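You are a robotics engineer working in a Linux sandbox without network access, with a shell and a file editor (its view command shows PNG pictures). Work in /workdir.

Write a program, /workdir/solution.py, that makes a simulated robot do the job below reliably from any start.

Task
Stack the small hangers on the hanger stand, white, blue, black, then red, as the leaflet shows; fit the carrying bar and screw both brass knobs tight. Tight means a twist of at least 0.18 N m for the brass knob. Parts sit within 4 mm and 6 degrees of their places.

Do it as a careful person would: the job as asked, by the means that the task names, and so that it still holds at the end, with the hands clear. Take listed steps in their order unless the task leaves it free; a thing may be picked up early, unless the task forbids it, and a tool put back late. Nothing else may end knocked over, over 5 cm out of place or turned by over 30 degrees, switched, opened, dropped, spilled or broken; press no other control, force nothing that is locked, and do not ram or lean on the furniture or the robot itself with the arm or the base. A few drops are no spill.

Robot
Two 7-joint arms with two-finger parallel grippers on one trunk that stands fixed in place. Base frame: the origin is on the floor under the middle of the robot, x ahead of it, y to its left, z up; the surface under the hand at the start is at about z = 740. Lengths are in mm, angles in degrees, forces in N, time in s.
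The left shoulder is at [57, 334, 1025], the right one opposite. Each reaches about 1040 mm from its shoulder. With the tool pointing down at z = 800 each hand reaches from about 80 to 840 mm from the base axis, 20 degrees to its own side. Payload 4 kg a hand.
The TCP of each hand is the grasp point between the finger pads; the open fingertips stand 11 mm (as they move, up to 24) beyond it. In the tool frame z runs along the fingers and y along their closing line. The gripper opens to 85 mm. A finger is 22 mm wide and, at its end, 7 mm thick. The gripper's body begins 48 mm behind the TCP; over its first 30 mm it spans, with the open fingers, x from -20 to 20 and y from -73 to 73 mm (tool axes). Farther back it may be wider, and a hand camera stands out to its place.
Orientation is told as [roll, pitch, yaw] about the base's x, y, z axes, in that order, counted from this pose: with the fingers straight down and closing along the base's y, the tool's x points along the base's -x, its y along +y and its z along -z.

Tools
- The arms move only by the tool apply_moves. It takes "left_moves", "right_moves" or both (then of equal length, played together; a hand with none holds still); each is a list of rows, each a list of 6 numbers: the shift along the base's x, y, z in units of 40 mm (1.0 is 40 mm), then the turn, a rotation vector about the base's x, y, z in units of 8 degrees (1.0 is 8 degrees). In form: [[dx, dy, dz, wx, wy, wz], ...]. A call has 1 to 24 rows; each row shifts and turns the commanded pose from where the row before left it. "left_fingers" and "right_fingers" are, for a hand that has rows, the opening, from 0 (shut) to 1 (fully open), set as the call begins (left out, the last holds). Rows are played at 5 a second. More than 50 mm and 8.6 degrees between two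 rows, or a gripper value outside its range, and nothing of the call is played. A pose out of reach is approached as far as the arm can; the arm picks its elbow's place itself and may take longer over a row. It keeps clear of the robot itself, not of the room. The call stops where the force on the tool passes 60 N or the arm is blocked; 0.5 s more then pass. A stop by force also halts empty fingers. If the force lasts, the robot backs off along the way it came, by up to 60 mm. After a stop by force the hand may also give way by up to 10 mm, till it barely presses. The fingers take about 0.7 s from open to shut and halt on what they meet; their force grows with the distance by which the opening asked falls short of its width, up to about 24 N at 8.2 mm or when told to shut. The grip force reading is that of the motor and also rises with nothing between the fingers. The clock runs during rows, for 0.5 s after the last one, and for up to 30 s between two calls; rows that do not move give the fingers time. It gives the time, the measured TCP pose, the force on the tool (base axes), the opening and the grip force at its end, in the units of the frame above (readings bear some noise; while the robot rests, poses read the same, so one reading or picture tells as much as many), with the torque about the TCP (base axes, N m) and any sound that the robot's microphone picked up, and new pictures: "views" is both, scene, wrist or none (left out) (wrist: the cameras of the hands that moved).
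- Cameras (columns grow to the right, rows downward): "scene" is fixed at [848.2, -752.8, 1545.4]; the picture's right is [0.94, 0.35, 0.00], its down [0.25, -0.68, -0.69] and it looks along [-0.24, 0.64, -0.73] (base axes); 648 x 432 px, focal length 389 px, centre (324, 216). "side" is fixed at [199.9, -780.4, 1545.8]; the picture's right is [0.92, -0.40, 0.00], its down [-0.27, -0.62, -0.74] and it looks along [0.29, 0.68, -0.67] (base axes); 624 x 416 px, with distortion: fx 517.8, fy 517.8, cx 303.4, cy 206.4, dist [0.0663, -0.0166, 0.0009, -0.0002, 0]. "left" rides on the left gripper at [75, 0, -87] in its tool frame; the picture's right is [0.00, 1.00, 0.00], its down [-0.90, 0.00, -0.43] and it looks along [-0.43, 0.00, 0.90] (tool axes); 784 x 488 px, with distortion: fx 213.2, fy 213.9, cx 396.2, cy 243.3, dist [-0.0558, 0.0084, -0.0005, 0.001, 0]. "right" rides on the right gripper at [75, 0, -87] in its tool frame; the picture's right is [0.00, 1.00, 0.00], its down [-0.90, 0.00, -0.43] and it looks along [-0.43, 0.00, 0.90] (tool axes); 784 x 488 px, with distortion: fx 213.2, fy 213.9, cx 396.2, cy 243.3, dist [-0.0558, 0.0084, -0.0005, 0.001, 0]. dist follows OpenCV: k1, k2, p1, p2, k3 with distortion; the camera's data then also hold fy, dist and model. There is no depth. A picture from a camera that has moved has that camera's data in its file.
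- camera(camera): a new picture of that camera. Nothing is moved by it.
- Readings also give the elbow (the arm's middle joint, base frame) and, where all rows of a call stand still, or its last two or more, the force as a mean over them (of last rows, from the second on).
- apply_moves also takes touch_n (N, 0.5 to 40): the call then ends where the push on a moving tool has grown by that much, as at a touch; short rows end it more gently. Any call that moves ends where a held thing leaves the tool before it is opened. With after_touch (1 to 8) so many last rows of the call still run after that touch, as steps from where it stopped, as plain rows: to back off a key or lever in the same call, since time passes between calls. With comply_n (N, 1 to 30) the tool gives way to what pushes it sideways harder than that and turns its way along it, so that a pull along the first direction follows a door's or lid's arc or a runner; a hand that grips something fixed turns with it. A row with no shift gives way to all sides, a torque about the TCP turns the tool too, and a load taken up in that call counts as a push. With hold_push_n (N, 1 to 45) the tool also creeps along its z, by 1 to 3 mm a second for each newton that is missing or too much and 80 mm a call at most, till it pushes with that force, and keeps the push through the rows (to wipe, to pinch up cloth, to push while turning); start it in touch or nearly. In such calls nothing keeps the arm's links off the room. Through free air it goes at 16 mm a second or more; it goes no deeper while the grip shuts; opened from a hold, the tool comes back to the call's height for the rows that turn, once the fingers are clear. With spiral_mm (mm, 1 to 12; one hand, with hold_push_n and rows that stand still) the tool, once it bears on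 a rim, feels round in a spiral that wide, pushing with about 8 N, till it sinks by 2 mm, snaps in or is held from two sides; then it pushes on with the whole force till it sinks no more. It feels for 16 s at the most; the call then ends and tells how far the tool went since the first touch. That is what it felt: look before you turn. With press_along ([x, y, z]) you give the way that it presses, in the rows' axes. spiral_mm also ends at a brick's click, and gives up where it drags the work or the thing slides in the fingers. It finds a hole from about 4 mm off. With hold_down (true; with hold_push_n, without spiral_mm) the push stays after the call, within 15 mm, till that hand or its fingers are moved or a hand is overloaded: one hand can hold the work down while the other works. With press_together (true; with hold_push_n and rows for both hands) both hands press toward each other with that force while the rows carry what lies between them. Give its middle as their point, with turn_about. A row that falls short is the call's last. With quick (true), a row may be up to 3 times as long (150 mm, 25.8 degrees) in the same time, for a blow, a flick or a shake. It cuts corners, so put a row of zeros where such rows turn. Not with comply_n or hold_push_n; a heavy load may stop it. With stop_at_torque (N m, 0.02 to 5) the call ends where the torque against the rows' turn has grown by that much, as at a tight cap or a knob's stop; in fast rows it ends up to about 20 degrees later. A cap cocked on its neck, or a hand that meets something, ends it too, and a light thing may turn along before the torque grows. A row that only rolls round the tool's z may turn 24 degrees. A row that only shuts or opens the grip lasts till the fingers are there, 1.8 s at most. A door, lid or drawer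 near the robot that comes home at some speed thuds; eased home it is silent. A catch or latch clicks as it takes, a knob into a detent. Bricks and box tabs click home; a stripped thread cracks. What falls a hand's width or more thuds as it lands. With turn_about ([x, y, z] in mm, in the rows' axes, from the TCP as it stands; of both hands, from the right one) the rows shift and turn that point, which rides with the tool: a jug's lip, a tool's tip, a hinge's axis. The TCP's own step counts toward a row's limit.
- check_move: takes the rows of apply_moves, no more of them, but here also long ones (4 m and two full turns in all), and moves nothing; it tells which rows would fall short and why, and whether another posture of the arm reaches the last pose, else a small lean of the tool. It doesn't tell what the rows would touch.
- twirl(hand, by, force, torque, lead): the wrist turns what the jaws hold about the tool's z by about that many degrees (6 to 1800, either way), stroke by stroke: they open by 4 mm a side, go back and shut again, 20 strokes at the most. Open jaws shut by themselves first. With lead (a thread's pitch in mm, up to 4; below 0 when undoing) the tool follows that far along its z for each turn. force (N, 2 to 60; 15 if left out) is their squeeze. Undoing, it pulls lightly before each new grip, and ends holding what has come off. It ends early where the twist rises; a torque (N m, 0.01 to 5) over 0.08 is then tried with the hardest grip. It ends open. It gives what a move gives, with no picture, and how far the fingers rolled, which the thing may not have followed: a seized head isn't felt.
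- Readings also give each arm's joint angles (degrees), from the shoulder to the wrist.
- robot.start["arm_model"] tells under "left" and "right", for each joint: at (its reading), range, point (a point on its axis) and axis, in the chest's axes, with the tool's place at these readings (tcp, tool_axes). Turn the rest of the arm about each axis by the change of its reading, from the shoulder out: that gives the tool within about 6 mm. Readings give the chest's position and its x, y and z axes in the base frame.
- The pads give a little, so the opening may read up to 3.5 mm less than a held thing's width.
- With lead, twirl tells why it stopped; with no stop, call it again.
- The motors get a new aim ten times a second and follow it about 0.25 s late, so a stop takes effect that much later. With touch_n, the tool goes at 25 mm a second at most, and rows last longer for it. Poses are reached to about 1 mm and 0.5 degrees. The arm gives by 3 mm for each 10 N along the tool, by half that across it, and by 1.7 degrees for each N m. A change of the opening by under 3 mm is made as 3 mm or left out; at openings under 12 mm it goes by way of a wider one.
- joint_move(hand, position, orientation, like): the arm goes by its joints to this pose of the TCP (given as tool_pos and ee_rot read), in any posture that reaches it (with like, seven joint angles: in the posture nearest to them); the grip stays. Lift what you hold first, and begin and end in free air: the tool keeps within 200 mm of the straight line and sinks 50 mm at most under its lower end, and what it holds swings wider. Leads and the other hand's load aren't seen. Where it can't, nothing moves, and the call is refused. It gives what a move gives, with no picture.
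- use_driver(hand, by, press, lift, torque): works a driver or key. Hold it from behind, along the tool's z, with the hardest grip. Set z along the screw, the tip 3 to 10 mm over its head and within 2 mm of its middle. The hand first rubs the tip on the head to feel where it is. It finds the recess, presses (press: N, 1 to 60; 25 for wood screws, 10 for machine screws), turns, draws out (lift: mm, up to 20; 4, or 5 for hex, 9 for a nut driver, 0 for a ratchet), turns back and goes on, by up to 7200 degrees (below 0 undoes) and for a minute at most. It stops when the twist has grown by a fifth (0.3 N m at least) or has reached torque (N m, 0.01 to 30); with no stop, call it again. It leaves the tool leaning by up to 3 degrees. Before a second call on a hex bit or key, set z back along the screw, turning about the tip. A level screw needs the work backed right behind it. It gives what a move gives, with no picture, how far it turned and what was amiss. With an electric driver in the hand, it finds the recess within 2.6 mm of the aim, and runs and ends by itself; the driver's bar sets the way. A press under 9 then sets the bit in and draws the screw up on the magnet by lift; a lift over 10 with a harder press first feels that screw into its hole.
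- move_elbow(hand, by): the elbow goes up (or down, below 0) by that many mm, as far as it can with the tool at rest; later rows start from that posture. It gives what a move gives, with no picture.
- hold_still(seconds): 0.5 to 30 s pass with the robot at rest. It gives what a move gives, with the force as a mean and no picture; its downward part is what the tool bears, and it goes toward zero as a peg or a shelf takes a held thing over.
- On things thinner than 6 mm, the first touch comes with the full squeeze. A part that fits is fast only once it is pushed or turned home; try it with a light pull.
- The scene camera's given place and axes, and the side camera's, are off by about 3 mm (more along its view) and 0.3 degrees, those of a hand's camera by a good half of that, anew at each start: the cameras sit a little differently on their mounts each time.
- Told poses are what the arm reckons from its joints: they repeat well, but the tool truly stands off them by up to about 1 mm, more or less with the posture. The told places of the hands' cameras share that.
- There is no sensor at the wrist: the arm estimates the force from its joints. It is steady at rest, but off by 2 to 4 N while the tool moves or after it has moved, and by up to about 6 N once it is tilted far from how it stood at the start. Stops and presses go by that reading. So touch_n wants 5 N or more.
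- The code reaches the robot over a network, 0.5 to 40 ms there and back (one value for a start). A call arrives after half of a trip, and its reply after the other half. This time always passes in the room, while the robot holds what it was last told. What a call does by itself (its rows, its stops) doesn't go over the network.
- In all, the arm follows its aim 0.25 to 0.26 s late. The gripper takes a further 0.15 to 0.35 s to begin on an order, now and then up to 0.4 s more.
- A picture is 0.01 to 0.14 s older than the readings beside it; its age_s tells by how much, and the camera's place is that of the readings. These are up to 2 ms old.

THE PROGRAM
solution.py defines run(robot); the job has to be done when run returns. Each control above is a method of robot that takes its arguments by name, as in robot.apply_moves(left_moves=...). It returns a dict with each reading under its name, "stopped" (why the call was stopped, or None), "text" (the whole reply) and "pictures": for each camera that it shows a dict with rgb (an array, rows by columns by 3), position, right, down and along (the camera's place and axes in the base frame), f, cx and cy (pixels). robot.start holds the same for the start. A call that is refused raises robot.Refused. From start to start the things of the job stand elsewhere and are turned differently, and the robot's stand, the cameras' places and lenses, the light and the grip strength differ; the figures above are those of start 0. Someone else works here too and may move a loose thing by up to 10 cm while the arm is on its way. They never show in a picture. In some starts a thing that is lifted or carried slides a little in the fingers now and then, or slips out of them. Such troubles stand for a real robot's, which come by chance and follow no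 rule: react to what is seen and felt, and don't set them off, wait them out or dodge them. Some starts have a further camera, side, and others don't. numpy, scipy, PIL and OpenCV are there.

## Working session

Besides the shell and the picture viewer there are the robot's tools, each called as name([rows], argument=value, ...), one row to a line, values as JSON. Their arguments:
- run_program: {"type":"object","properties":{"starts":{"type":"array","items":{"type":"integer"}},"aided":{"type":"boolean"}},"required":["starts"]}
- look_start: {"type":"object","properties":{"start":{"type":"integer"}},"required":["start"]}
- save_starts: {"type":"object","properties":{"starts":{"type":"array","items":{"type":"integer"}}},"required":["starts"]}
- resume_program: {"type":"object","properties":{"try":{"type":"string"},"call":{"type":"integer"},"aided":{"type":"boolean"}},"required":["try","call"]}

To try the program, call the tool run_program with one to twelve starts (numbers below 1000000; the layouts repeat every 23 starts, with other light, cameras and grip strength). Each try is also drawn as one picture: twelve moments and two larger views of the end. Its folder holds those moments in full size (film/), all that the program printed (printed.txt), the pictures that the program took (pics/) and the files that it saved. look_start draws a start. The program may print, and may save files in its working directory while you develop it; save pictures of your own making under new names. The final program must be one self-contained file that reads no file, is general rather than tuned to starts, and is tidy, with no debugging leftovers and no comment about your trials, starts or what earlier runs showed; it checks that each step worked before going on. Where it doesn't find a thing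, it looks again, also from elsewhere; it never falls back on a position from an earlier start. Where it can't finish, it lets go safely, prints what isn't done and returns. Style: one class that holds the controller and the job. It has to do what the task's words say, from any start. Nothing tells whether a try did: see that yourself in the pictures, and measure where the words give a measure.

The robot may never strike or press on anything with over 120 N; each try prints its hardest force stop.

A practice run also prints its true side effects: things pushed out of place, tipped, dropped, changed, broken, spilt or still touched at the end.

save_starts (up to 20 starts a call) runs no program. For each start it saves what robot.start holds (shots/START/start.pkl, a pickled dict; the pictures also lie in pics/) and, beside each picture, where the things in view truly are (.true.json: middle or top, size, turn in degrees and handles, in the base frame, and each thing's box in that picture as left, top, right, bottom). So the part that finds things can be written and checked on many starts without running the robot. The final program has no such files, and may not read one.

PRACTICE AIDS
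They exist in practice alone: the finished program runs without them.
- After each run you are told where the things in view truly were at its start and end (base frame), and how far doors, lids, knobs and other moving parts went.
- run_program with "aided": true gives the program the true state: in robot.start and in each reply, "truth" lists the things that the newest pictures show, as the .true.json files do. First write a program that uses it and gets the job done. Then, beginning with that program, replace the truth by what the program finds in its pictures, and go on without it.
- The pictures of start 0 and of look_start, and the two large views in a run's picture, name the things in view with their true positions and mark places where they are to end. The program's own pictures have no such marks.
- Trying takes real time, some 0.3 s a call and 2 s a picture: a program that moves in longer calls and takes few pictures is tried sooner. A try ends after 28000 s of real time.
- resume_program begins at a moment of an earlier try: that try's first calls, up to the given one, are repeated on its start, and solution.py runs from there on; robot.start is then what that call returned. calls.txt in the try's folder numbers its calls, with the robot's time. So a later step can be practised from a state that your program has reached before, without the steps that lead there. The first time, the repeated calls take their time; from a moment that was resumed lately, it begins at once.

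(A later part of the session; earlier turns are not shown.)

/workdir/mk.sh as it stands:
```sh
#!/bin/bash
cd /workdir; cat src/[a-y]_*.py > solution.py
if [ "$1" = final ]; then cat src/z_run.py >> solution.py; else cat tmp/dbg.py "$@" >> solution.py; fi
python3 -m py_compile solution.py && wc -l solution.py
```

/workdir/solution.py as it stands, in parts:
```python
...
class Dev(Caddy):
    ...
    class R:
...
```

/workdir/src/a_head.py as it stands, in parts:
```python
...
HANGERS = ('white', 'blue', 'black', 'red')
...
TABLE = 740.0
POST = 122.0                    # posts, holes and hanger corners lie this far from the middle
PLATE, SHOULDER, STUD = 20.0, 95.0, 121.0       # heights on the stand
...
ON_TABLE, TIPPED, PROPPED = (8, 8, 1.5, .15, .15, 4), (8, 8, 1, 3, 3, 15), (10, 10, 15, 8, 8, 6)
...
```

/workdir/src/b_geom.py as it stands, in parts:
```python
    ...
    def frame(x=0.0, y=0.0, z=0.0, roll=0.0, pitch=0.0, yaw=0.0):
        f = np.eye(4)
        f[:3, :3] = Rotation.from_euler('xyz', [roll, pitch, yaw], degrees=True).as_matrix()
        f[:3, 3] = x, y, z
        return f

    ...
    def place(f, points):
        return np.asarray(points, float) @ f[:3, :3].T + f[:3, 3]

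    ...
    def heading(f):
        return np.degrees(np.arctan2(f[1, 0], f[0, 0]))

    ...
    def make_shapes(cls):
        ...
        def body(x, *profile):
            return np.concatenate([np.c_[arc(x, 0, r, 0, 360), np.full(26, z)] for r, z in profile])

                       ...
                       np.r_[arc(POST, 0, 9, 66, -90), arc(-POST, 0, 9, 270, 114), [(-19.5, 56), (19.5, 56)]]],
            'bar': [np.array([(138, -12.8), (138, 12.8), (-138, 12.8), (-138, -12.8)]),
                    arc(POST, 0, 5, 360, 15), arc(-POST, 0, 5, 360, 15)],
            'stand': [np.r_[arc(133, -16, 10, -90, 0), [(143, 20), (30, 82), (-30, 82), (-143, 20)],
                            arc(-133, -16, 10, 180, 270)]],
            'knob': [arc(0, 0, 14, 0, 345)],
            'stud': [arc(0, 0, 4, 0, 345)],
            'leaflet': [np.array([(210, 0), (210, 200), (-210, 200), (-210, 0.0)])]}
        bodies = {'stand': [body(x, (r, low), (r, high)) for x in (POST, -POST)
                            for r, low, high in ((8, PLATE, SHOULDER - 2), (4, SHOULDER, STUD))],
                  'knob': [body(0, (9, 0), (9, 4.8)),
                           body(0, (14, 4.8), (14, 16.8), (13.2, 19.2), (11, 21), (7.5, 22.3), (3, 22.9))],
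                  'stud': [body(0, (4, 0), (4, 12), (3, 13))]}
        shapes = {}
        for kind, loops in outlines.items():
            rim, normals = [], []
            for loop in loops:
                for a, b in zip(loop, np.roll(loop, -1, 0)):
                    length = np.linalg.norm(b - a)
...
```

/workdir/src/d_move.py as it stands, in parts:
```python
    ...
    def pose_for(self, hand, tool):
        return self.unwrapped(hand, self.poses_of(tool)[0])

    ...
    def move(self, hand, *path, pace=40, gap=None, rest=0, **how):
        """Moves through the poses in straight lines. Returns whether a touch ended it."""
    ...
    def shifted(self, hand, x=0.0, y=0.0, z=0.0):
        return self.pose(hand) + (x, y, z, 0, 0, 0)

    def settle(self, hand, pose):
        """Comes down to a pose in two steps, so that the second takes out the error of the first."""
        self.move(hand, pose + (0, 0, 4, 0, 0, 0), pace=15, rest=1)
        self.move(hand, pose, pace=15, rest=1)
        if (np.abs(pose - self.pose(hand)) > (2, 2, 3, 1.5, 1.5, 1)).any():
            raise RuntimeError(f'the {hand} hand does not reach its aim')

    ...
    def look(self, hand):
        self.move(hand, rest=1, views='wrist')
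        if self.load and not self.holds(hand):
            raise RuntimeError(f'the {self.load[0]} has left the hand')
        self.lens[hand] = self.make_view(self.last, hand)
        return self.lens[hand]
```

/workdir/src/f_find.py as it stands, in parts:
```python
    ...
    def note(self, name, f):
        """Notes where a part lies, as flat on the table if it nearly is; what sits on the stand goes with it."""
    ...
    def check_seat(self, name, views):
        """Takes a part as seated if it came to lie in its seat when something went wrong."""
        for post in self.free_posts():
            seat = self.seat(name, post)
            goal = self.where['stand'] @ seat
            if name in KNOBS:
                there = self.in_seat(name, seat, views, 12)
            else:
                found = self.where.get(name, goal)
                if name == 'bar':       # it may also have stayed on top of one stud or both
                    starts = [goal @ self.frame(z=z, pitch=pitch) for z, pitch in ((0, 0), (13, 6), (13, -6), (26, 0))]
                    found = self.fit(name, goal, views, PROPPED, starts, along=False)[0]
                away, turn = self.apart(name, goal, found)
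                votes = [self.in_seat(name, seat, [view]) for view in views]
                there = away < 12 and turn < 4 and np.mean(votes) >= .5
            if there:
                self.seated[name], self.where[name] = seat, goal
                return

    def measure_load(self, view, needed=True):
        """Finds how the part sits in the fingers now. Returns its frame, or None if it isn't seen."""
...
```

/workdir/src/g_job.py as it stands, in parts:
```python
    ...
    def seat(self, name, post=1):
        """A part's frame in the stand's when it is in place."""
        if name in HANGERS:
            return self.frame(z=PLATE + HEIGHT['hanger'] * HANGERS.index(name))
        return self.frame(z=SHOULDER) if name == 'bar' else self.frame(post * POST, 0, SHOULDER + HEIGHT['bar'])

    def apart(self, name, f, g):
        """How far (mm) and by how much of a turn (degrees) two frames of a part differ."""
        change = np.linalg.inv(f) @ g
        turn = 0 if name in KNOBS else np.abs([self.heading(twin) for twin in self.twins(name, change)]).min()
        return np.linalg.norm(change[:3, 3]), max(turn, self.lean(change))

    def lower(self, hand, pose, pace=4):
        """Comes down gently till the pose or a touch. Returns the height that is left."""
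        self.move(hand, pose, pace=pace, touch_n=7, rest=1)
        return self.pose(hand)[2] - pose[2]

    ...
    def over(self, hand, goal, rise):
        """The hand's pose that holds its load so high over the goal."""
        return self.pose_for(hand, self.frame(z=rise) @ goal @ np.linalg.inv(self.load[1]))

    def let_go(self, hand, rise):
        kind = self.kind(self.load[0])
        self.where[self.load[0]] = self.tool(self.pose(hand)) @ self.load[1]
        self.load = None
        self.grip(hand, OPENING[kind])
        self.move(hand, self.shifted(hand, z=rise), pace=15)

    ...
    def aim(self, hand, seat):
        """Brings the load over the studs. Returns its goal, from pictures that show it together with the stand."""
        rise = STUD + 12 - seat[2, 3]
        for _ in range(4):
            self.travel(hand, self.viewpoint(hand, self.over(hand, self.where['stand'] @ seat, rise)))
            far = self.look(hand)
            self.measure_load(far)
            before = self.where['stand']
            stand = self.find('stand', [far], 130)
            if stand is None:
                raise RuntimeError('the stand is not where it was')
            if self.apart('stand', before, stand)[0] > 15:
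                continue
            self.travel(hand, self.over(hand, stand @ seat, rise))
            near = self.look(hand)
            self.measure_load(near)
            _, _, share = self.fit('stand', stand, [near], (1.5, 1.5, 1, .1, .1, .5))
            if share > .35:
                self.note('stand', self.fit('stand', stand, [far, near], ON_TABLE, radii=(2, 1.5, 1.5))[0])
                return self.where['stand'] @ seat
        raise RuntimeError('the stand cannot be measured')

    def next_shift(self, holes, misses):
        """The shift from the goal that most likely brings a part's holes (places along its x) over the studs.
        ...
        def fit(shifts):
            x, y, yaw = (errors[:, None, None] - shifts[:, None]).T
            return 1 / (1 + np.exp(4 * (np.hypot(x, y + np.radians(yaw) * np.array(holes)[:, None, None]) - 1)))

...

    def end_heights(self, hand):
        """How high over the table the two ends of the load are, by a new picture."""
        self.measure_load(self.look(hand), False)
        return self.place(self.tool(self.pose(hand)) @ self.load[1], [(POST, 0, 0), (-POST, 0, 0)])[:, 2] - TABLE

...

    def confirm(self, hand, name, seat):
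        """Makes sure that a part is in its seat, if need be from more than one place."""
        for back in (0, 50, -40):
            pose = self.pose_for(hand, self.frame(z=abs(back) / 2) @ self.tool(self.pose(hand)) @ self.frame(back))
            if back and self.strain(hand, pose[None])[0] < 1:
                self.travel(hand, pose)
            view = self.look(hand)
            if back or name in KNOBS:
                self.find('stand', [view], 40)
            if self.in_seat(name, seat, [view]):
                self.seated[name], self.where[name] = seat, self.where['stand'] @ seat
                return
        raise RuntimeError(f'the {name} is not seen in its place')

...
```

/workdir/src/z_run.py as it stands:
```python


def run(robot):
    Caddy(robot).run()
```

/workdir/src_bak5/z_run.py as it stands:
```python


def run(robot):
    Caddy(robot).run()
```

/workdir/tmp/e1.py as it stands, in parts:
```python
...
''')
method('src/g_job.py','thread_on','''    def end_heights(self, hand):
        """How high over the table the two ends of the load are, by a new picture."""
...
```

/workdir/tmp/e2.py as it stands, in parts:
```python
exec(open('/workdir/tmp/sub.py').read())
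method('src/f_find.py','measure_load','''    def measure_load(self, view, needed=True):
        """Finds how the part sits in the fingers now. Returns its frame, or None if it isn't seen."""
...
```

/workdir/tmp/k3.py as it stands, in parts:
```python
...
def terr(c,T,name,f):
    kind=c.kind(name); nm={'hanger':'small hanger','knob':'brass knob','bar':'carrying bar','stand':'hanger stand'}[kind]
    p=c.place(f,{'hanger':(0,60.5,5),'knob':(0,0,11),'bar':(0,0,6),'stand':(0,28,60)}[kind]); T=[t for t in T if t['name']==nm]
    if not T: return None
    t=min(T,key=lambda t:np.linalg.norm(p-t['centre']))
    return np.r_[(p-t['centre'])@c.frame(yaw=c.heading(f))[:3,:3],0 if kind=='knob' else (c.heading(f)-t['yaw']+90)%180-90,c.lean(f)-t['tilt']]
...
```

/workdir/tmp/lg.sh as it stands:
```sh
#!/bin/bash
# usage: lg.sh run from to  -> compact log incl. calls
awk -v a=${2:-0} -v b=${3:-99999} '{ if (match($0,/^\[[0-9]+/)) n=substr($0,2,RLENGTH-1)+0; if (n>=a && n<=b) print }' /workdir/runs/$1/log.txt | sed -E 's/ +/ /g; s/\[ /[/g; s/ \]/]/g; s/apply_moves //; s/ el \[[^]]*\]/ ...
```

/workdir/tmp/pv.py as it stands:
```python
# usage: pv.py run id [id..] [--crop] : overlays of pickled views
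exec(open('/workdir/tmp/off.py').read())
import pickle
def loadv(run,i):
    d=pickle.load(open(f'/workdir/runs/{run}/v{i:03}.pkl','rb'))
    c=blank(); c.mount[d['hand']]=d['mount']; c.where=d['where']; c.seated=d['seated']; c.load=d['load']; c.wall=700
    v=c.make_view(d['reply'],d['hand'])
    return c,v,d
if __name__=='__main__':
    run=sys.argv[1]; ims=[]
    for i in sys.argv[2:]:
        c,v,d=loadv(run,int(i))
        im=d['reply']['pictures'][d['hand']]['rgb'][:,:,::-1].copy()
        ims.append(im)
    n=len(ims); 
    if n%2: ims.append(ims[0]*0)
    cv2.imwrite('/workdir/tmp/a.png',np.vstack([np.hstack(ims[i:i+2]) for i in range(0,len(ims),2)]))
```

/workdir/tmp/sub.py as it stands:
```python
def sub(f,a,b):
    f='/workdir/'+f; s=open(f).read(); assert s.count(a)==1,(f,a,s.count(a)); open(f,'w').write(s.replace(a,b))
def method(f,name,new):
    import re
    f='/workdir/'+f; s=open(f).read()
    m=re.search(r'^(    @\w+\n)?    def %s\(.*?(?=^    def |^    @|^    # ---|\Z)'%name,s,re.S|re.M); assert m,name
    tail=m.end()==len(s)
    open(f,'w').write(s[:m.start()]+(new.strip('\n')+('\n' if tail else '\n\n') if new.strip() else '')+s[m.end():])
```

```bash
cd /workdir && cat > tmp/e3.py <<'EOF'
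exec(open('/workdir/tmp/sub.py').read())
s=open('src/g_job.py').read()
a=s.index('    def end_heights'); b=s.index('    def confirm')
s=s[:a]+'''    def held(self, hand):
        """Where the load is now, by a new picture."""
        self.measure_load(self.look(hand), False)
        return self.tool(self.pose(hand)) @ self.load[1]

    def press(self, hand, goal):
        """Lowers the load till it bears on something. Returns whether that is at the height of its goal."""
        beyond = self.shifted(hand, z=(goal - self.tool(self.pose(hand)) @ self.load[1])[2, 3] - 8)
        return any(2 < self.lower(hand, beyond, 2.5) < 12 for _ in range(2))

    def swing_bar(self, hand, goal, now):
        """Swings the bar about the stud that it is on, step by step, till its raised end drops over the other."""
        pivot = self.frame(*self.place(now, (-POST * np.sign(now[2, 0]), 0, 0)))
        askew, tool = self.heading(np.linalg.inv(goal) @ now), self.tool(self.pose(hand))
        for angle in (0, .4, -.4, .8, -.8, 1.2, -1.2, 1.6, -1.6):
            pose = self.pose_for(hand, pivot @ self.frame(yaw=angle - askew) @ np.linalg.inv(pivot) @ tool)
            self.move(hand, self.shifted(hand, z=3), pose + (0, 0, 3, 0, 0, 0), pace=3, rest=1)
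            if self.lower(hand, pose - (0, 0, 6, 0, 0, 0), 2.5) < 2:
                return
        self.let_go(hand, 45)       # lifted askew, it could lock on the stud and take the stand along
        raise RuntimeError('the bar does not go over its second stud')

    def press_bar(self, hand, goal):
        """Works the bar down once it is on one stud at least. Returns whether it is seen at its goal."""
        for _ in range(3):
            self.press(hand, goal)
            now = self.held(hand)
            away, turn = self.apart('bar', goal, now)
            if away < 6 and turn < 2.3:
                return True
            if abs(now[2, 0]) > .06:
                self.swing_bar(hand, goal, now)
        return False

    def thread_on(self, hand, seat, misses):
        """Lowers a hanger or the bar over both posts to its seat. Returns False, lifted clear, if it catches."""
        name, goal = self.load[0], self.aim(hand, seat)
        depth, pace = (SHOULDER - 20, 4) if name in HANGERS else (STUD - 9, 2)
        aim = goal @ self.next_shift((POST, -POST), misses)
        self.settle(hand, self.over(hand, aim, STUD + 6 - seat[2, 3]))
        short = self.lower(hand, self.over(hand, aim, depth - seat[2, 3]), pace)
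        shift = np.linalg.inv(goal) @ self.tool(self.pose(hand)) @ self.load[1]
        away, turn = self.apart(name, self.frame(z=depth - seat[2, 3]) @ aim, self.held(hand))
        if name == 'bar':
            home = (short <= 2 or turn > 3) and self.press_bar(hand, goal)
        else:
            home = short <= 2 and turn <= 3 and away <= 5 and self.press(hand, goal)
        if not home:
            ends = self.place(self.held(hand), [(POST, 0, 0), (-POST, 0, 0)])[:, 2] - TABLE
            misses.append((shift, ends < ends.max() - 13))
            self.move(hand, self.shifted(hand, z=STUD + 15 - ends.min()), pace=4)
        return home

'''+s[b:]
open('src/g_job.py','w').write(s)
sub('src/g_job.py',"""                self.note('stand', self.fit('stand', stand, [far, near], ON_TABLE, radii=(2, 1.5, 1.5))[0])
""","""                starts = [stand @ self.frame(y=(a + b) / 2, yaw=np.degrees((a - b) / 2 / POST))
                          for a, b in itertools.product((0, -2, 2), repeat=2)]
                self.note('stand', self.fit('stand', stand, [far, near], ON_TABLE, starts, radii=(2, 1.5, 1.5))[0])
""")
sub('src/b_geom.py',"""        bodies = {'stand': [body(x, (r, low), (r, high)) for x in (POST, -POST)
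                            for r, low, high in ((8, PLATE, SHOULDER - 2), (4, SHOULDER, STUD))],
""","""        bodies = {'stand': [body(x, *profile) for x in (POST, -POST) for profile in (
                      ((8, PLATE), (8, SHOULDER - 2)), ((4, SHOULDER), (4, STUD - 1), (3, STUD)))],
""")
sub('src/f_find.py',"there = away < 12 and turn < 4 and np.mean(votes) >= .5","there = away < 12 and turn < (2.5 if name == 'bar' else 4) and np.mean(votes) >= .5")
EOF
python3 tmp/e3.py && ./mk.sh tmp/r.py
```

```text
1610 solution.py
```

resume_program(try="029_start45", call=148, aided=true)

```text
start 45: the program ran to its end; ended at 273 s after 24 calls; force stops 0; side effects: none; picture: runs/037_start45/film.png
truly, at the start (base frame, mm): hanger stand middle [551.0, -28.0, 800.0], turned -173.0 degrees; small hanger middle [462.0, -201.0, 745.0], turned 1.0 degrees; small hanger middle [750.0, 358.0, 745.0], turned -89.0 degrees; small hanger middle [473.0, 375.0, 745.0], turned 9.0 degrees; small hanger middle [774.0, -278.0, 745.0], turned -86.0 degrees; carrying bar middle [784.0, 29.0, 746.0], turned -104.0 degrees; brass knob middle [492.0, 89.0, 751.0], turned -83.0 degrees; brass knob middle [545.0, 84.0, 751.0], turned -142.0 degrees
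truly, at the end (base frame, mm): hanger stand middle [551.0, -28.0, 800.0], turned -173.0 degrees; small hanger middle [556.0, -59.0, 765.0], turned -173.0 degrees; small hanger middle [553.0, -59.0, 775.0], turned -173.0 degrees; small hanger middle [554.0, -60.0, 785.0], turned -173.0 degrees; small hanger middle [553.0, -61.0, 795.0], turned -173.0 degrees; carrying bar middle [548.0, 0.0, 841.0], turned -173.0 degrees; brass knob middle [492.0, 89.0, 751.0], turned -83.0 degrees; brass knob middle [545.0, 84.0, 751.0], turned -142.0 degrees; leaflet middle [960.0, 126.0, 873.0], turned -89.0 degrees
stand moved [-1.3  1.1  0.   0.   0.   0.4]
```

resume_program(try="034_start50", call=150, aided=true)

```text
start 50: the program ran to its end; ended at 272 s after 22 calls; force stops 0; side effects: none; picture: runs/038_start50/film.png
truly, at the start (base frame, mm): hanger stand middle [660.0, 35.0, 800.0], turned -86.0 degrees; small hanger middle [482.0, -353.0, 745.0], turned 100.0 degrees; small hanger middle [759.0, 365.0, 745.0], turned -94.0 degrees; small hanger middle [401.0, 225.0, 745.0], turned 97.0 degrees; small hanger middle [770.0, -294.0, 745.0], turned -94.0 degrees; carrying bar middle [811.0, 44.0, 746.0], turned -96.0 degrees; brass knob middle [454.0, -5.0, 751.0], turned -131.0 degrees; brass knob middle [518.0, -72.0, 751.0], turned -113.0 degrees
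truly, at the end (base frame, mm): hanger stand middle [660.0, 34.0, 800.0], turned -85.0 degrees; small hanger middle [693.0, 37.0, 765.0], turned -85.0 degrees; small hanger middle [694.0, 37.0, 775.0], turned -85.0 degrees; small hanger middle [693.0, 36.0, 785.0], turned -85.0 degrees; small hanger middle [694.0, 37.0, 795.0], turned -85.0 degrees; carrying bar middle [633.0, 32.0, 841.0], turned -85.0 degrees; brass knob middle [454.0, -5.0, 751.0], turned -131.0 degrees; brass knob middle [518.0, -72.0, 751.0], turned -113.0 degrees; leaflet middle [965.0, 104.0, 873.0], turned -91.0 degrees
stand moved [0.4 1.5 0.  0.  0.  0.2]
```

resume_program(try="029_start42", call=167, aided=true)

```text
start 42: the program ran to its end; ended at 345 s after 60 calls; force stops 0; side effects: none; picture: runs/039_start42/film.png
truly, at the start (base frame, mm): hanger stand middle [514.0, 9.0, 800.0], turned 165.0 degrees; small hanger middle [415.0, -324.0, 745.0], turned -108.0 degrees; small hanger middle [784.0, 391.0, 745.0], turned -103.0 degrees; small hanger middle [427.0, 302.0, 745.0], turned 126.0 degrees; small hanger middle [749.0, -355.0, 745.0], turned -86.0 degrees; carrying bar middle [739.0, 1.0, 746.0], turned -79.0 degrees; brass knob middle [532.0, -125.0, 751.0], turned 90.0 degrees; brass knob middle [602.0, -287.0, 751.0], turned 83.0 degrees
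truly, at the end (base frame, mm): hanger stand middle [514.0, 9.0, 800.0], turned 165.0 degrees; small hanger middle [506.0, -23.0, 765.0], turned 165.0 degrees; small hanger middle [506.0, -24.0, 775.0], turned 165.0 degrees; small hanger middle [505.0, -23.0, 785.0], turned 165.0 degrees; small hanger middle [506.0, -23.0, 795.0], turned 165.0 degrees; carrying bar middle [521.0, 36.0, 841.0], turned 165.0 degrees; brass knob middle [421.0, -80.0, 751.0], turned 74.0 degrees; brass knob middle [602.0, -287.0, 751.0], turned 83.0 degrees; leaflet middle [964.0, -16.0, 873.0], turned -87.0 degrees
stand moved [-0.8  0.6  0.   0.   0.   0. ]
```

resume_program(try="029_start35", call=180, aided=true)

```text
start 35: the program ran to its end; ended at 325 s after 23 calls; force stops 0; side effects: none; picture: runs/040_start35/film.png
truly, at the start (base frame, mm): hanger stand middle [693.0, 30.0, 800.0], turned 88.0 degrees; small hanger middle [482.0, -228.0, 745.0], turned -6.0 degrees; small hanger middle [748.0, 355.0, 745.0], turned -90.0 degrees; small hanger middle [433.0, 393.0, 745.0], turned 89.0 degrees; small hanger middle [774.0, -304.0, 745.0], turned -73.0 degrees; carrying bar middle [813.0, 26.0, 746.0], turned -91.0 degrees; brass knob middle [563.0, 70.0, 751.0], turned 82.0 degrees; brass knob middle [556.0, -23.0, 751.0], turned 72.0 degrees
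truly, at the end (base frame, mm): hanger stand middle [688.0, 29.0, 800.0], turned 84.0 degrees; small hanger middle [657.0, 34.0, 765.0], turned 83.0 degrees; small hanger middle [657.0, 34.0, 775.0], turned 83.0 degrees; small hanger middle [657.0, 32.0, 785.0], turned 84.0 degrees; small hanger middle [656.0, 33.0, 795.0], turned 84.0 degrees; carrying bar middle [717.0, 25.0, 841.0], turned -96.0 degrees; brass knob middle [460.0, 0.0, 751.0], turned 67.0 degrees; brass knob middle [556.0, -23.0, 751.0], turned 72.0 degrees; leaflet middle [943.0, 98.0, 873.0], turned -91.0 degrees
stand moved [-1.1 -1.7  0.   0.   0.   0.3]
```

resume_program(try="029_start36", call=192, aided=true)

```text
start 36: the program ran to its end; ended at 350 s after 25 calls; force stops 0; side effects: none; picture: runs/041_start36/film.png
truly, at the start (base frame, mm): hanger stand middle [611.0, 101.0, 800.0], turned -94.0 degrees; small hanger middle [454.0, -302.0, 745.0], turned 161.0 degrees; small hanger middle [746.0, 430.0, 745.0], turned -83.0 degrees; small hanger middle [463.0, 493.0, 745.0], turned 62.0 degrees; small hanger middle [734.0, -269.0, 745.0], turned -84.0 degrees; carrying bar middle [798.0, 93.0, 746.0], turned -99.0 degrees; brass knob middle [451.0, 22.0, 751.0], turned 175.0 degrees; brass knob middle [409.0, 206.0, 751.0], turned 34.0 degrees
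truly, at the end (base frame, mm): hanger stand middle [610.0, 101.0, 800.0], turned -95.0 degrees; small hanger middle [644.0, 98.0, 765.0], turned -94.0 degrees; small hanger middle [643.0, 99.0, 775.0], turned -94.0 degrees; small hanger middle [643.0, 98.0, 785.0], turned -94.0 degrees; small hanger middle [644.0, 99.0, 795.0], turned -95.0 degrees; carrying bar middle [582.0, 103.0, 841.0], turned 85.0 degrees; brass knob middle [451.0, 22.0, 751.0], turned 175.0 degrees; brass knob middle [409.0, 206.0, 751.0], turned 34.0 degrees; leaflet middle [966.0, 102.0, 873.0], turned -89.0 degrees; drying rod middle [544.0, -608.0, 763.0], turned -90.0 degrees; drying rod middle [578.0, -608.0, 763.0], turned -90.0 degrees
stand moved [-0.5 -2.3  0.   0.   0.  -0.9]
```

```bash
cd /workdir && for r in 037_start45 038_start50 039_start42 040_start35 041_start36; do echo == $r; W=150 tmp/lg.sh $r | grep -E "best_of|lower ->|MISS|thread_on ->|aim stand \[[0-9]+,|in_seat|TROUBLE" | sed -E 's/fit best_of bar //; s/lower -> (-?[0-9]+\.[0-9]).*/L \1/' ; done | awk '/ L /{printf "%s ", $NF; next}{print}' | cut -c1-170
```

```text
== 037_start45
[1 t240] [1] [774. 23.7 785. 0.9 -0.2 -103.] d [-0.5 -0.1 0.5 0.8 0.2 1.] n146 sh0.97 err [-0.1 -0.2 -0.] -0.0 tilt 2
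[5 t247] [2] [414.6 72.9 898.7 0.8 -0. -173.1] d [0.2 0.1 0.2 0.7 -0. 0.] n143 sh0.94 err [-0.4 -0. -0.3] -0.1 tilt 1
[7 t251] [3] [547.7 2.2 872.8 -0.1 0.2 -173.1] d [0.2 -0. -0. 0. 0.1 0.] n137 sh0.91 err [-0.3 0.2 -0.2] -0.1 tilt 1
[7 t251] fit aim stand [2, 3] [547.7 0.8 739.2 0. -0. -172.4] d [0. 1.5 -0.8 0. -0. 0.6] n197 sh0.77 err [0.4 1. -0.8] 0.6 tilt 0
0.5 [11 t257] [4] [546.2 2.8 852.3 -0.2 -4.1 -174.] d [0.9 -0.1 -0.2 -0.1 -3.9 -0.6] n112 sh0.78 err [-1.3 -0.2 -0.7] 0.0 tilt 5
21.9 21.5 [14 t262] [5] [545.8 3.2 849.1 -0. -6. -174.3] d [0.4 0. 0. -0. -2.2 -0.1] n105 sh0.75 err [-0.6 0.2 0.1] 0.7 tilt 7
0.5 8.1 [18 t268] [6] [548.4 -0.5 835.7 0.2 -0.5 -172.6] d [-1.5 0.1 0.7 0.1 5.4 0.] n132 sh0.86 err [0.5 -0.5 -0.3] 0.4 tilt 3
[18 t268] thread_on -> True
[21 t273] in_seat -> True
== 038_start50
[1 t241] [1] [800.9 37.6 783.5 -0.9 0.1 84.] d [-0.2 -0.3 -0.6 -1.1 0.4 0.3] n201 sh0.92 err [-0.2 0.7 -0.5] -0.0 tilt 0
[3 t245] [2] [720.9 46.9 938. 0. 0.3 94.3] d [0. -0. -0.1 -0.1 0.1 0.] n192 sh0.88 err [-0.1 0.9 -1.] 0.3 tilt 1
[5 t249] [3] [632.5 32.5 872.6 0. 0.2 94.3] d [-0. -0. -0.1 0. 0.1 -0.] n179 sh0.82 err [0.5 0.5 -1.4] 0.3 tilt 1
[5 t249] fit aim stand [2, 3] [632.6 32.8 739.7 -0. 0. -85.6] d [-0.2 -0.2 -0.3 -0. 0. -0.1] n215 sh0.76 err [0.6 -0.1 -0.3] 0.4 tilt 0
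0.6 [9 t256] [4] [634.2 32.3 849.3 0. 5.5 95.] d [-1.2 -0.2 -3.4 -0. 5.6 -0.6] n165 sh0.81 err [-0.9 -0.2 0.2] 0.0 tilt 6
22.2 22.2 [12 t260] [5] [634.1 32.2 849.2 0.1 5.4 95.] d [-0. 0. -0.2 -0. 0.2 0.] n161 sh0.79 err [0.1 -0.2 0.2] 0.0 tilt 6
0.8 4.6 [16 t266] [6] [632.1 31.9 835.3 0.2 1.2 94.3] d [0.1 0.9 3.7 -0.1 -3.9 0.5] n134 sh0.62 err [-0.8 0. -0.7] -0.7 tilt 1
[16 t266] thread_on -> True
[19 t271] in_seat -> True
== 039_start42
[1 t264] [1] [737.3 -0.5 783.3 -0.5 0.1 -79.3] d [-0.1 -0.1 -0.2 -0.6 0.2 -0.1] n174 sh0.92 err [-0.6 -1.5 -0.7] -0.3 tilt 0
[5 t272] [2] [439.9 -34.9 937.7 -0.3 -0.2 165.1] d [0. -0.1 -0.1 -0.4 -0.3 -0.] n172 sh0.90 err [-1.1 0.1 -0.3] -0.9 tilt 1
[7 t276] [3] [522.4 36.6 873.4 -0.1 -0.1 164.] d [0. -0.1 -0.3 -0. -0. -0.1] n173 sh0.92 err [-0.6 0.6 -0.6] -1.0 tilt 1
[7 t276] fit aim stand [2, 3] [521.9 35.7 739.3 -0. -0. 164.5] d [0. -0.1 -0.7 -0. -0. -0.] n208 sh0.85 err [0.4 -0.3 -0.7] -0.5 tilt 0
6.8 [11 t282] [4] [520.8 33.2 858.4 0.1 0.8 163.6] d [-0. -0. -0.2 -0. 0.5 0.] n169 sh0.90 err [-1.2 0.2 -0.6] -0.4 tilt 2
[12 t283] [5] [520.9 33.3 858.4 0.1 0.9 163.6] d [-0. -0. 0. 0. 0. -0.] n170 sh0.90 err [-1.2 0.3 -0.6] -0.4 tilt 2
[13 t285] thread_on -> False
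[15 t288] [6] [440. -34.9 938.5 -0.5 -0.5 164.7] d [0. -0.1 0.4 -0.4 -0.2 0.] n170 sh0.91 err [-1. 0.1 0.5] -0.3 tilt 1
[17 t291] [7] [522.2 36.1 872.2 0.1 0. 164.4] d [0. -0.1 -0.1 -0. -0.1 -0.1] n170 sh0.90 err [-0.8 0.1 -0.8] -0.6 tilt 2
[17 t291] fit aim stand [6, 7] [521.5 36. 739.7 -0. -0. 164.5] d [0.1 -0. -0.3 -0. -0. -0.] n206 sh0.84 err [0. -0.1 -0.3] -0.5 tilt 0
[17 t291] MISS [0.4 2.5 23.6 0.1 0.3 -1.] [False False] next [-1. 0. 0. 0. 0. 0.]
8.6 [21 t297] [8] [522.3 33.4 860.7 0.1 -0.2 163.6] d [-0.1 -0. -0.2 0. -0. -0.] n170 sh0.90 err [-0.7 0.4 -1.3] -0.4 tilt 1
[22 t298] [9] [522.3 33.4 860.6 0.1 -0.2 163.6] d [-0. 0. -0. 0. 0. -0.] n171 sh0.91 err [-0.7 0.4 -1.4] -0.4 tilt 1
[23 t300] thread_on -> False
[25 t302] [10] [439.1 -34.2 937.5 -0.4 -0.1 164.2] d [0.1 0. 0.1 -0.4 -0.2 0.] n166 sh0.88 err [-0.9 0.8 -0.5] -0.8 tilt 1
[27 t306] [11] [522.5 35.6 872.3 -0.3 0.3 164.5] d [-0.1 -0.1 -0.4 -0. 0.1 -0.1] n171 sh0.91 err [-0.6 0.5 -1.7] -0.5 tilt 1
[27 t306] fit aim stand [10, 11] [521.8 35.9 739.4 -0. 0. 164.5] d [0. -0. -0.6 -0. 0. -0.] n210 sh0.86 err [0.3 -0.1 -0.6] -0.5 tilt 0
[27 t306] MISS [-1.3 2.2 25.9 0.1 -0.2 -0.9] [False False] next [0. -1. 0. 0. 0. 0.]
6.1 [31 t312] [12] [521.5 35.3 857.5 -0.4 1.1 163.6] d [-0. 0. -0.1 -0. 0.5 0.] n170 sh0.89 err [-0.7 0.3 -0.5] -0.4 tilt 2
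[32 t314] [13] [521.5 35.3 857.9 -0.4 1.1 163.6] d [0. 0. 0.3 0. -0.1 -0.] n167 sh0.89 err [-0.6 0.3 -1.1] -0.4 tilt 2
[33 t317] thread_on -> False
[35 t319] [14] [439.2 -34.2 937.7 -0.3 -0.2 164.3] d [0. -0. 0.3 -0.3 -0. 0.] n171 sh0.90 err [-0.7 0.8 -0.3] -0.7 tilt 2
[37 t323] [15] [522.9 35.5 873.6 0.2 0.6 164.6] d [-0.8 -0.1 0.1 0. 0.5 -0.1] n170 sh0.89 err [-0.2 0.5 0.6] -0.4 tilt 2
[37 t323] fit aim stand [14, 15] [521.8 35.9 739.6 -0. -0. 164.5] d [0. -0. -0.4 -0. -0. -0.] n205 sh0.86 err [0.4 -0.1 -0.4] -0.5 tilt 0
[37 t323] MISS [0.3 0.7 22.6 -0.4 0.6 -0.9] [False False] next [1.5 0. 0. 0. 0. 0.]
0.8 [41 t330] [16] [521.3 34.3 849.7 -0.5 5.2 163.7] d [-0.9 -0. -3.1 -0. 5.3 -0.] n178 sh0.93 err [-0.2 0.4 0.7] -0.3 tilt 6
22.7 22.6 [44 t334] [17] [521.2 34.2 850. -0.5 5.2 163.8] d [-0. 0.1 0.2 -0. 0.1 0.1] n178 sh0.93 err [-0.3 0.3 0.9] -0.2 tilt 6
-0.1 4.6 [48 t340] [18] [519.8 36.8 836. -0.4 -0.6 164.8] d [1.2 -0. 4.6 0.1 -6. -0.1] n156 sh0.83 err [-1.1 0.7 0.] -0.2 tilt 2
[48 t340] thread_on -> True
[51 t344] in_seat -> True
== 040_start35
[1 t295] [1] [808.4 14.8 783.8 -2.2 0.1 88.9] d [0.3 -0.2 -0.1 -2.4 -0.1 0.5] n148 sh0.86 err [0.2 -0.2 -0.2] -0.1 tilt 0
[3 t298] [2] [805.3 21.9 897.1 -0.8 0.4 83.8] d [-0.1 -0. -0.5 -0.6 0.3 0.] n150 sh0.87 err [0.2 -0.1 -0.9] -0.2 tilt 2
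[5 t302] [3] [716.5 25.8 873.6 0.1 -0.3 83.7] d [0. -0. -0.2 0. 0. 0.] n138 sh0.80 err [0.5 -0.3 -1.4] -0.3 tilt 2
[5 t302] fit aim stand [2, 3] [716.4 25.7 739.4 0.1 0. 83.6] d [0.3 0.7 -0.6 0.1 0. -0.1] n214 sh0.63 err [0.7 -0.2 -0.6] -0.4 tilt 0
0.1 [9 t308] [4] [714.9 25.9 854.9 -0.4 -2.5 85.2] d [0.3 0.8 2.8 -0. -2.5 0.7] n143 sh0.81 err [0.8 -0.3 -1.1] 0.2 tilt 3
16.9 16.9 [12 t313] [5] [713.9 26.1 848.2 -0.5 -5.8 85.6] d [0.2 0.5 4.3 -0.1 -3.4 0.4] n139 sh0.77 err [-0.2 0.5 -0.8] -0.4 tilt 6
0.5 14.5 14.5 [17 t320] [6] [717. 24.8 835.5 -0.4 0.2 83.8] d [-1.2 0.1 -6.2 0.1 6.2 -0.1] n125 sh0.74 err [-0.1 -0.1 -0.5] -0.2 tilt 2
[17 t320] thread_on -> True
[20 t324] in_seat -> True
== 041_start36
[1 t315] [1] [796.8 95.3 783.9 -2.8 0.3 80.3] d [1.2 -0.3 -0.1 -2.9 0.3 0.3] n218 sh0.90 err [-0.5 2.4 -1.1] -0.7 tilt 0
[6 t326] [2] [479.1 -4.4 939.2 -0.4 -0.4 -93.9] d [0. 0.1 0.2 -0.3 -0.2 0.1] n227 sh0.95 err [-0.9 -0.4 0.2] 0.1 tilt 4
[8 t329] [3] [582.6 105.3 873.3 -0. -0.8 -94.3] d [-0.6 0.3 0.8 0. -0.8 0.2] n208 sh0.90 err [-0.4 0.4 0.3] -0.3 tilt 4
[8 t329] fit aim stand [2, 3] [581.9 104.9 739.7 0. 0. -94.6] d [0.3 -0.3 -0.3 0. 0. -0.] n198 sh0.81 err [-1.2 1.7 -0.3] -0.6 tilt 0
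0.9 [12 t336] [4] [580.3 104.6 854.1 0.7 2.8 -93.3] d [-1. 0.1 1.2 0. 3. 0.2] n231 sh0.95 err [0.2 0.3 1.1] -0.3 tilt 5
22.5 22.4 [15 t339] [5] [579.1 103.7 849.2 0.6 5.7 -93.3] d [0.3 -0.6 -0.3 0. 2.8 -0.5] n240 sh0.94 err [-1. 0.1 0.1] -0.3 tilt 6
1.0 9.6 [19 t345] [6] [581.7 102.9 835.9 0.2 0.3 -95.2] d [2. 0. -0.6 -0.1 -5.6 -0.] n219 sh0.93 err [-0.3 -0.2 -0.1] -0.2 tilt 3
[19 t345] thread_on -> True
[22 t349] in_seat -> True
```

```bash
cd /workdir && cat > tmp/u9.py <<'EOF'
import sys; sys.argv=sys.argv[:1]
exec(open('/workdir/tmp/k3.py').read())
n=0
for f in sorted(glob.glob('/workdir/runs/02[4-9]_*/log.txt')+glob.glob('/workdir/runs/03[0-4]_*/log.txt')):
    run=f.split('/')[-2]
    for l in open(f):
        m=re.search(r'fit measure_load (white|blue|black|red|bar) \[(\d+)\].* sh(\d\.\d+)',l)
        if m and float(m[3])<.52:
            c,v,d=loadv(run,int(m[2])); R=[]; fit=c.fit; c.fit=lambda *a,**k:(R.append(fit(*a,**k)),R[-1])[1]
            g=c.measure_load(v,False); n+=1
            if len(R)>1:
                e=terr(c,d['reply'].get('truth') or [],m[1],R[1][0])
                took=R[1][1]>R[0][1]+25 and R[1][2]>.5
                if took or R[1][1]>R[0][1]+10 or R[0][2]<.3: print(run,m[1],m[2],'first n%.0f sh%.2f'%R[0][1:],'swung n%.0f sh%.2f'%R[1][1:],'TOOK' if took else '',pose(np.linalg.inv(v['tool']@d['load'][1])@R[1][0]).round(1),e,flush=True)
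print(n)
EOF
time python3 tmp/u9.py; ./mk.sh final; awk 'length>120' solution.py
```

```text
024_start12 black 28 first n13 sh0.05 swung n65 sh0.89 TOOK [-54.3  24.3  -0.   -1.   -2.1   0.1] [ 2.61 -0.88 -1.26 -0.25  2.21]
024_start12 black 29 first n14 sh0.06 swung n71 sh0.95 TOOK [-54.6  24.3   0.1  -0.9  -1.7   0. ] [ 2.24 -0.24 -0.9  -0.31  2.18]
024_start12 black 30 first n17 sh0.06 swung n71 sh0.94 TOOK [-54.6  24.4   0.1  -0.8  -1.5   0. ] [ 2.3  -0.58 -0.76 -0.3   1.83]
028_start23 white 10 first n46 sh0.12 swung n46 sh0.12  [-3.1 -0.  -0.1 -0.1  0.2  0.1] None
26
1510 solution.py
real	0m25.738s
user	0m25.749s
sys	0m0.083s
```

```bash
cd /workdir && cp solution.py solution_042.py && cp -r src src_bak6 && df -h . | tail -1
```

```text
/dev/vda        252G   12G   70G  15% /
```

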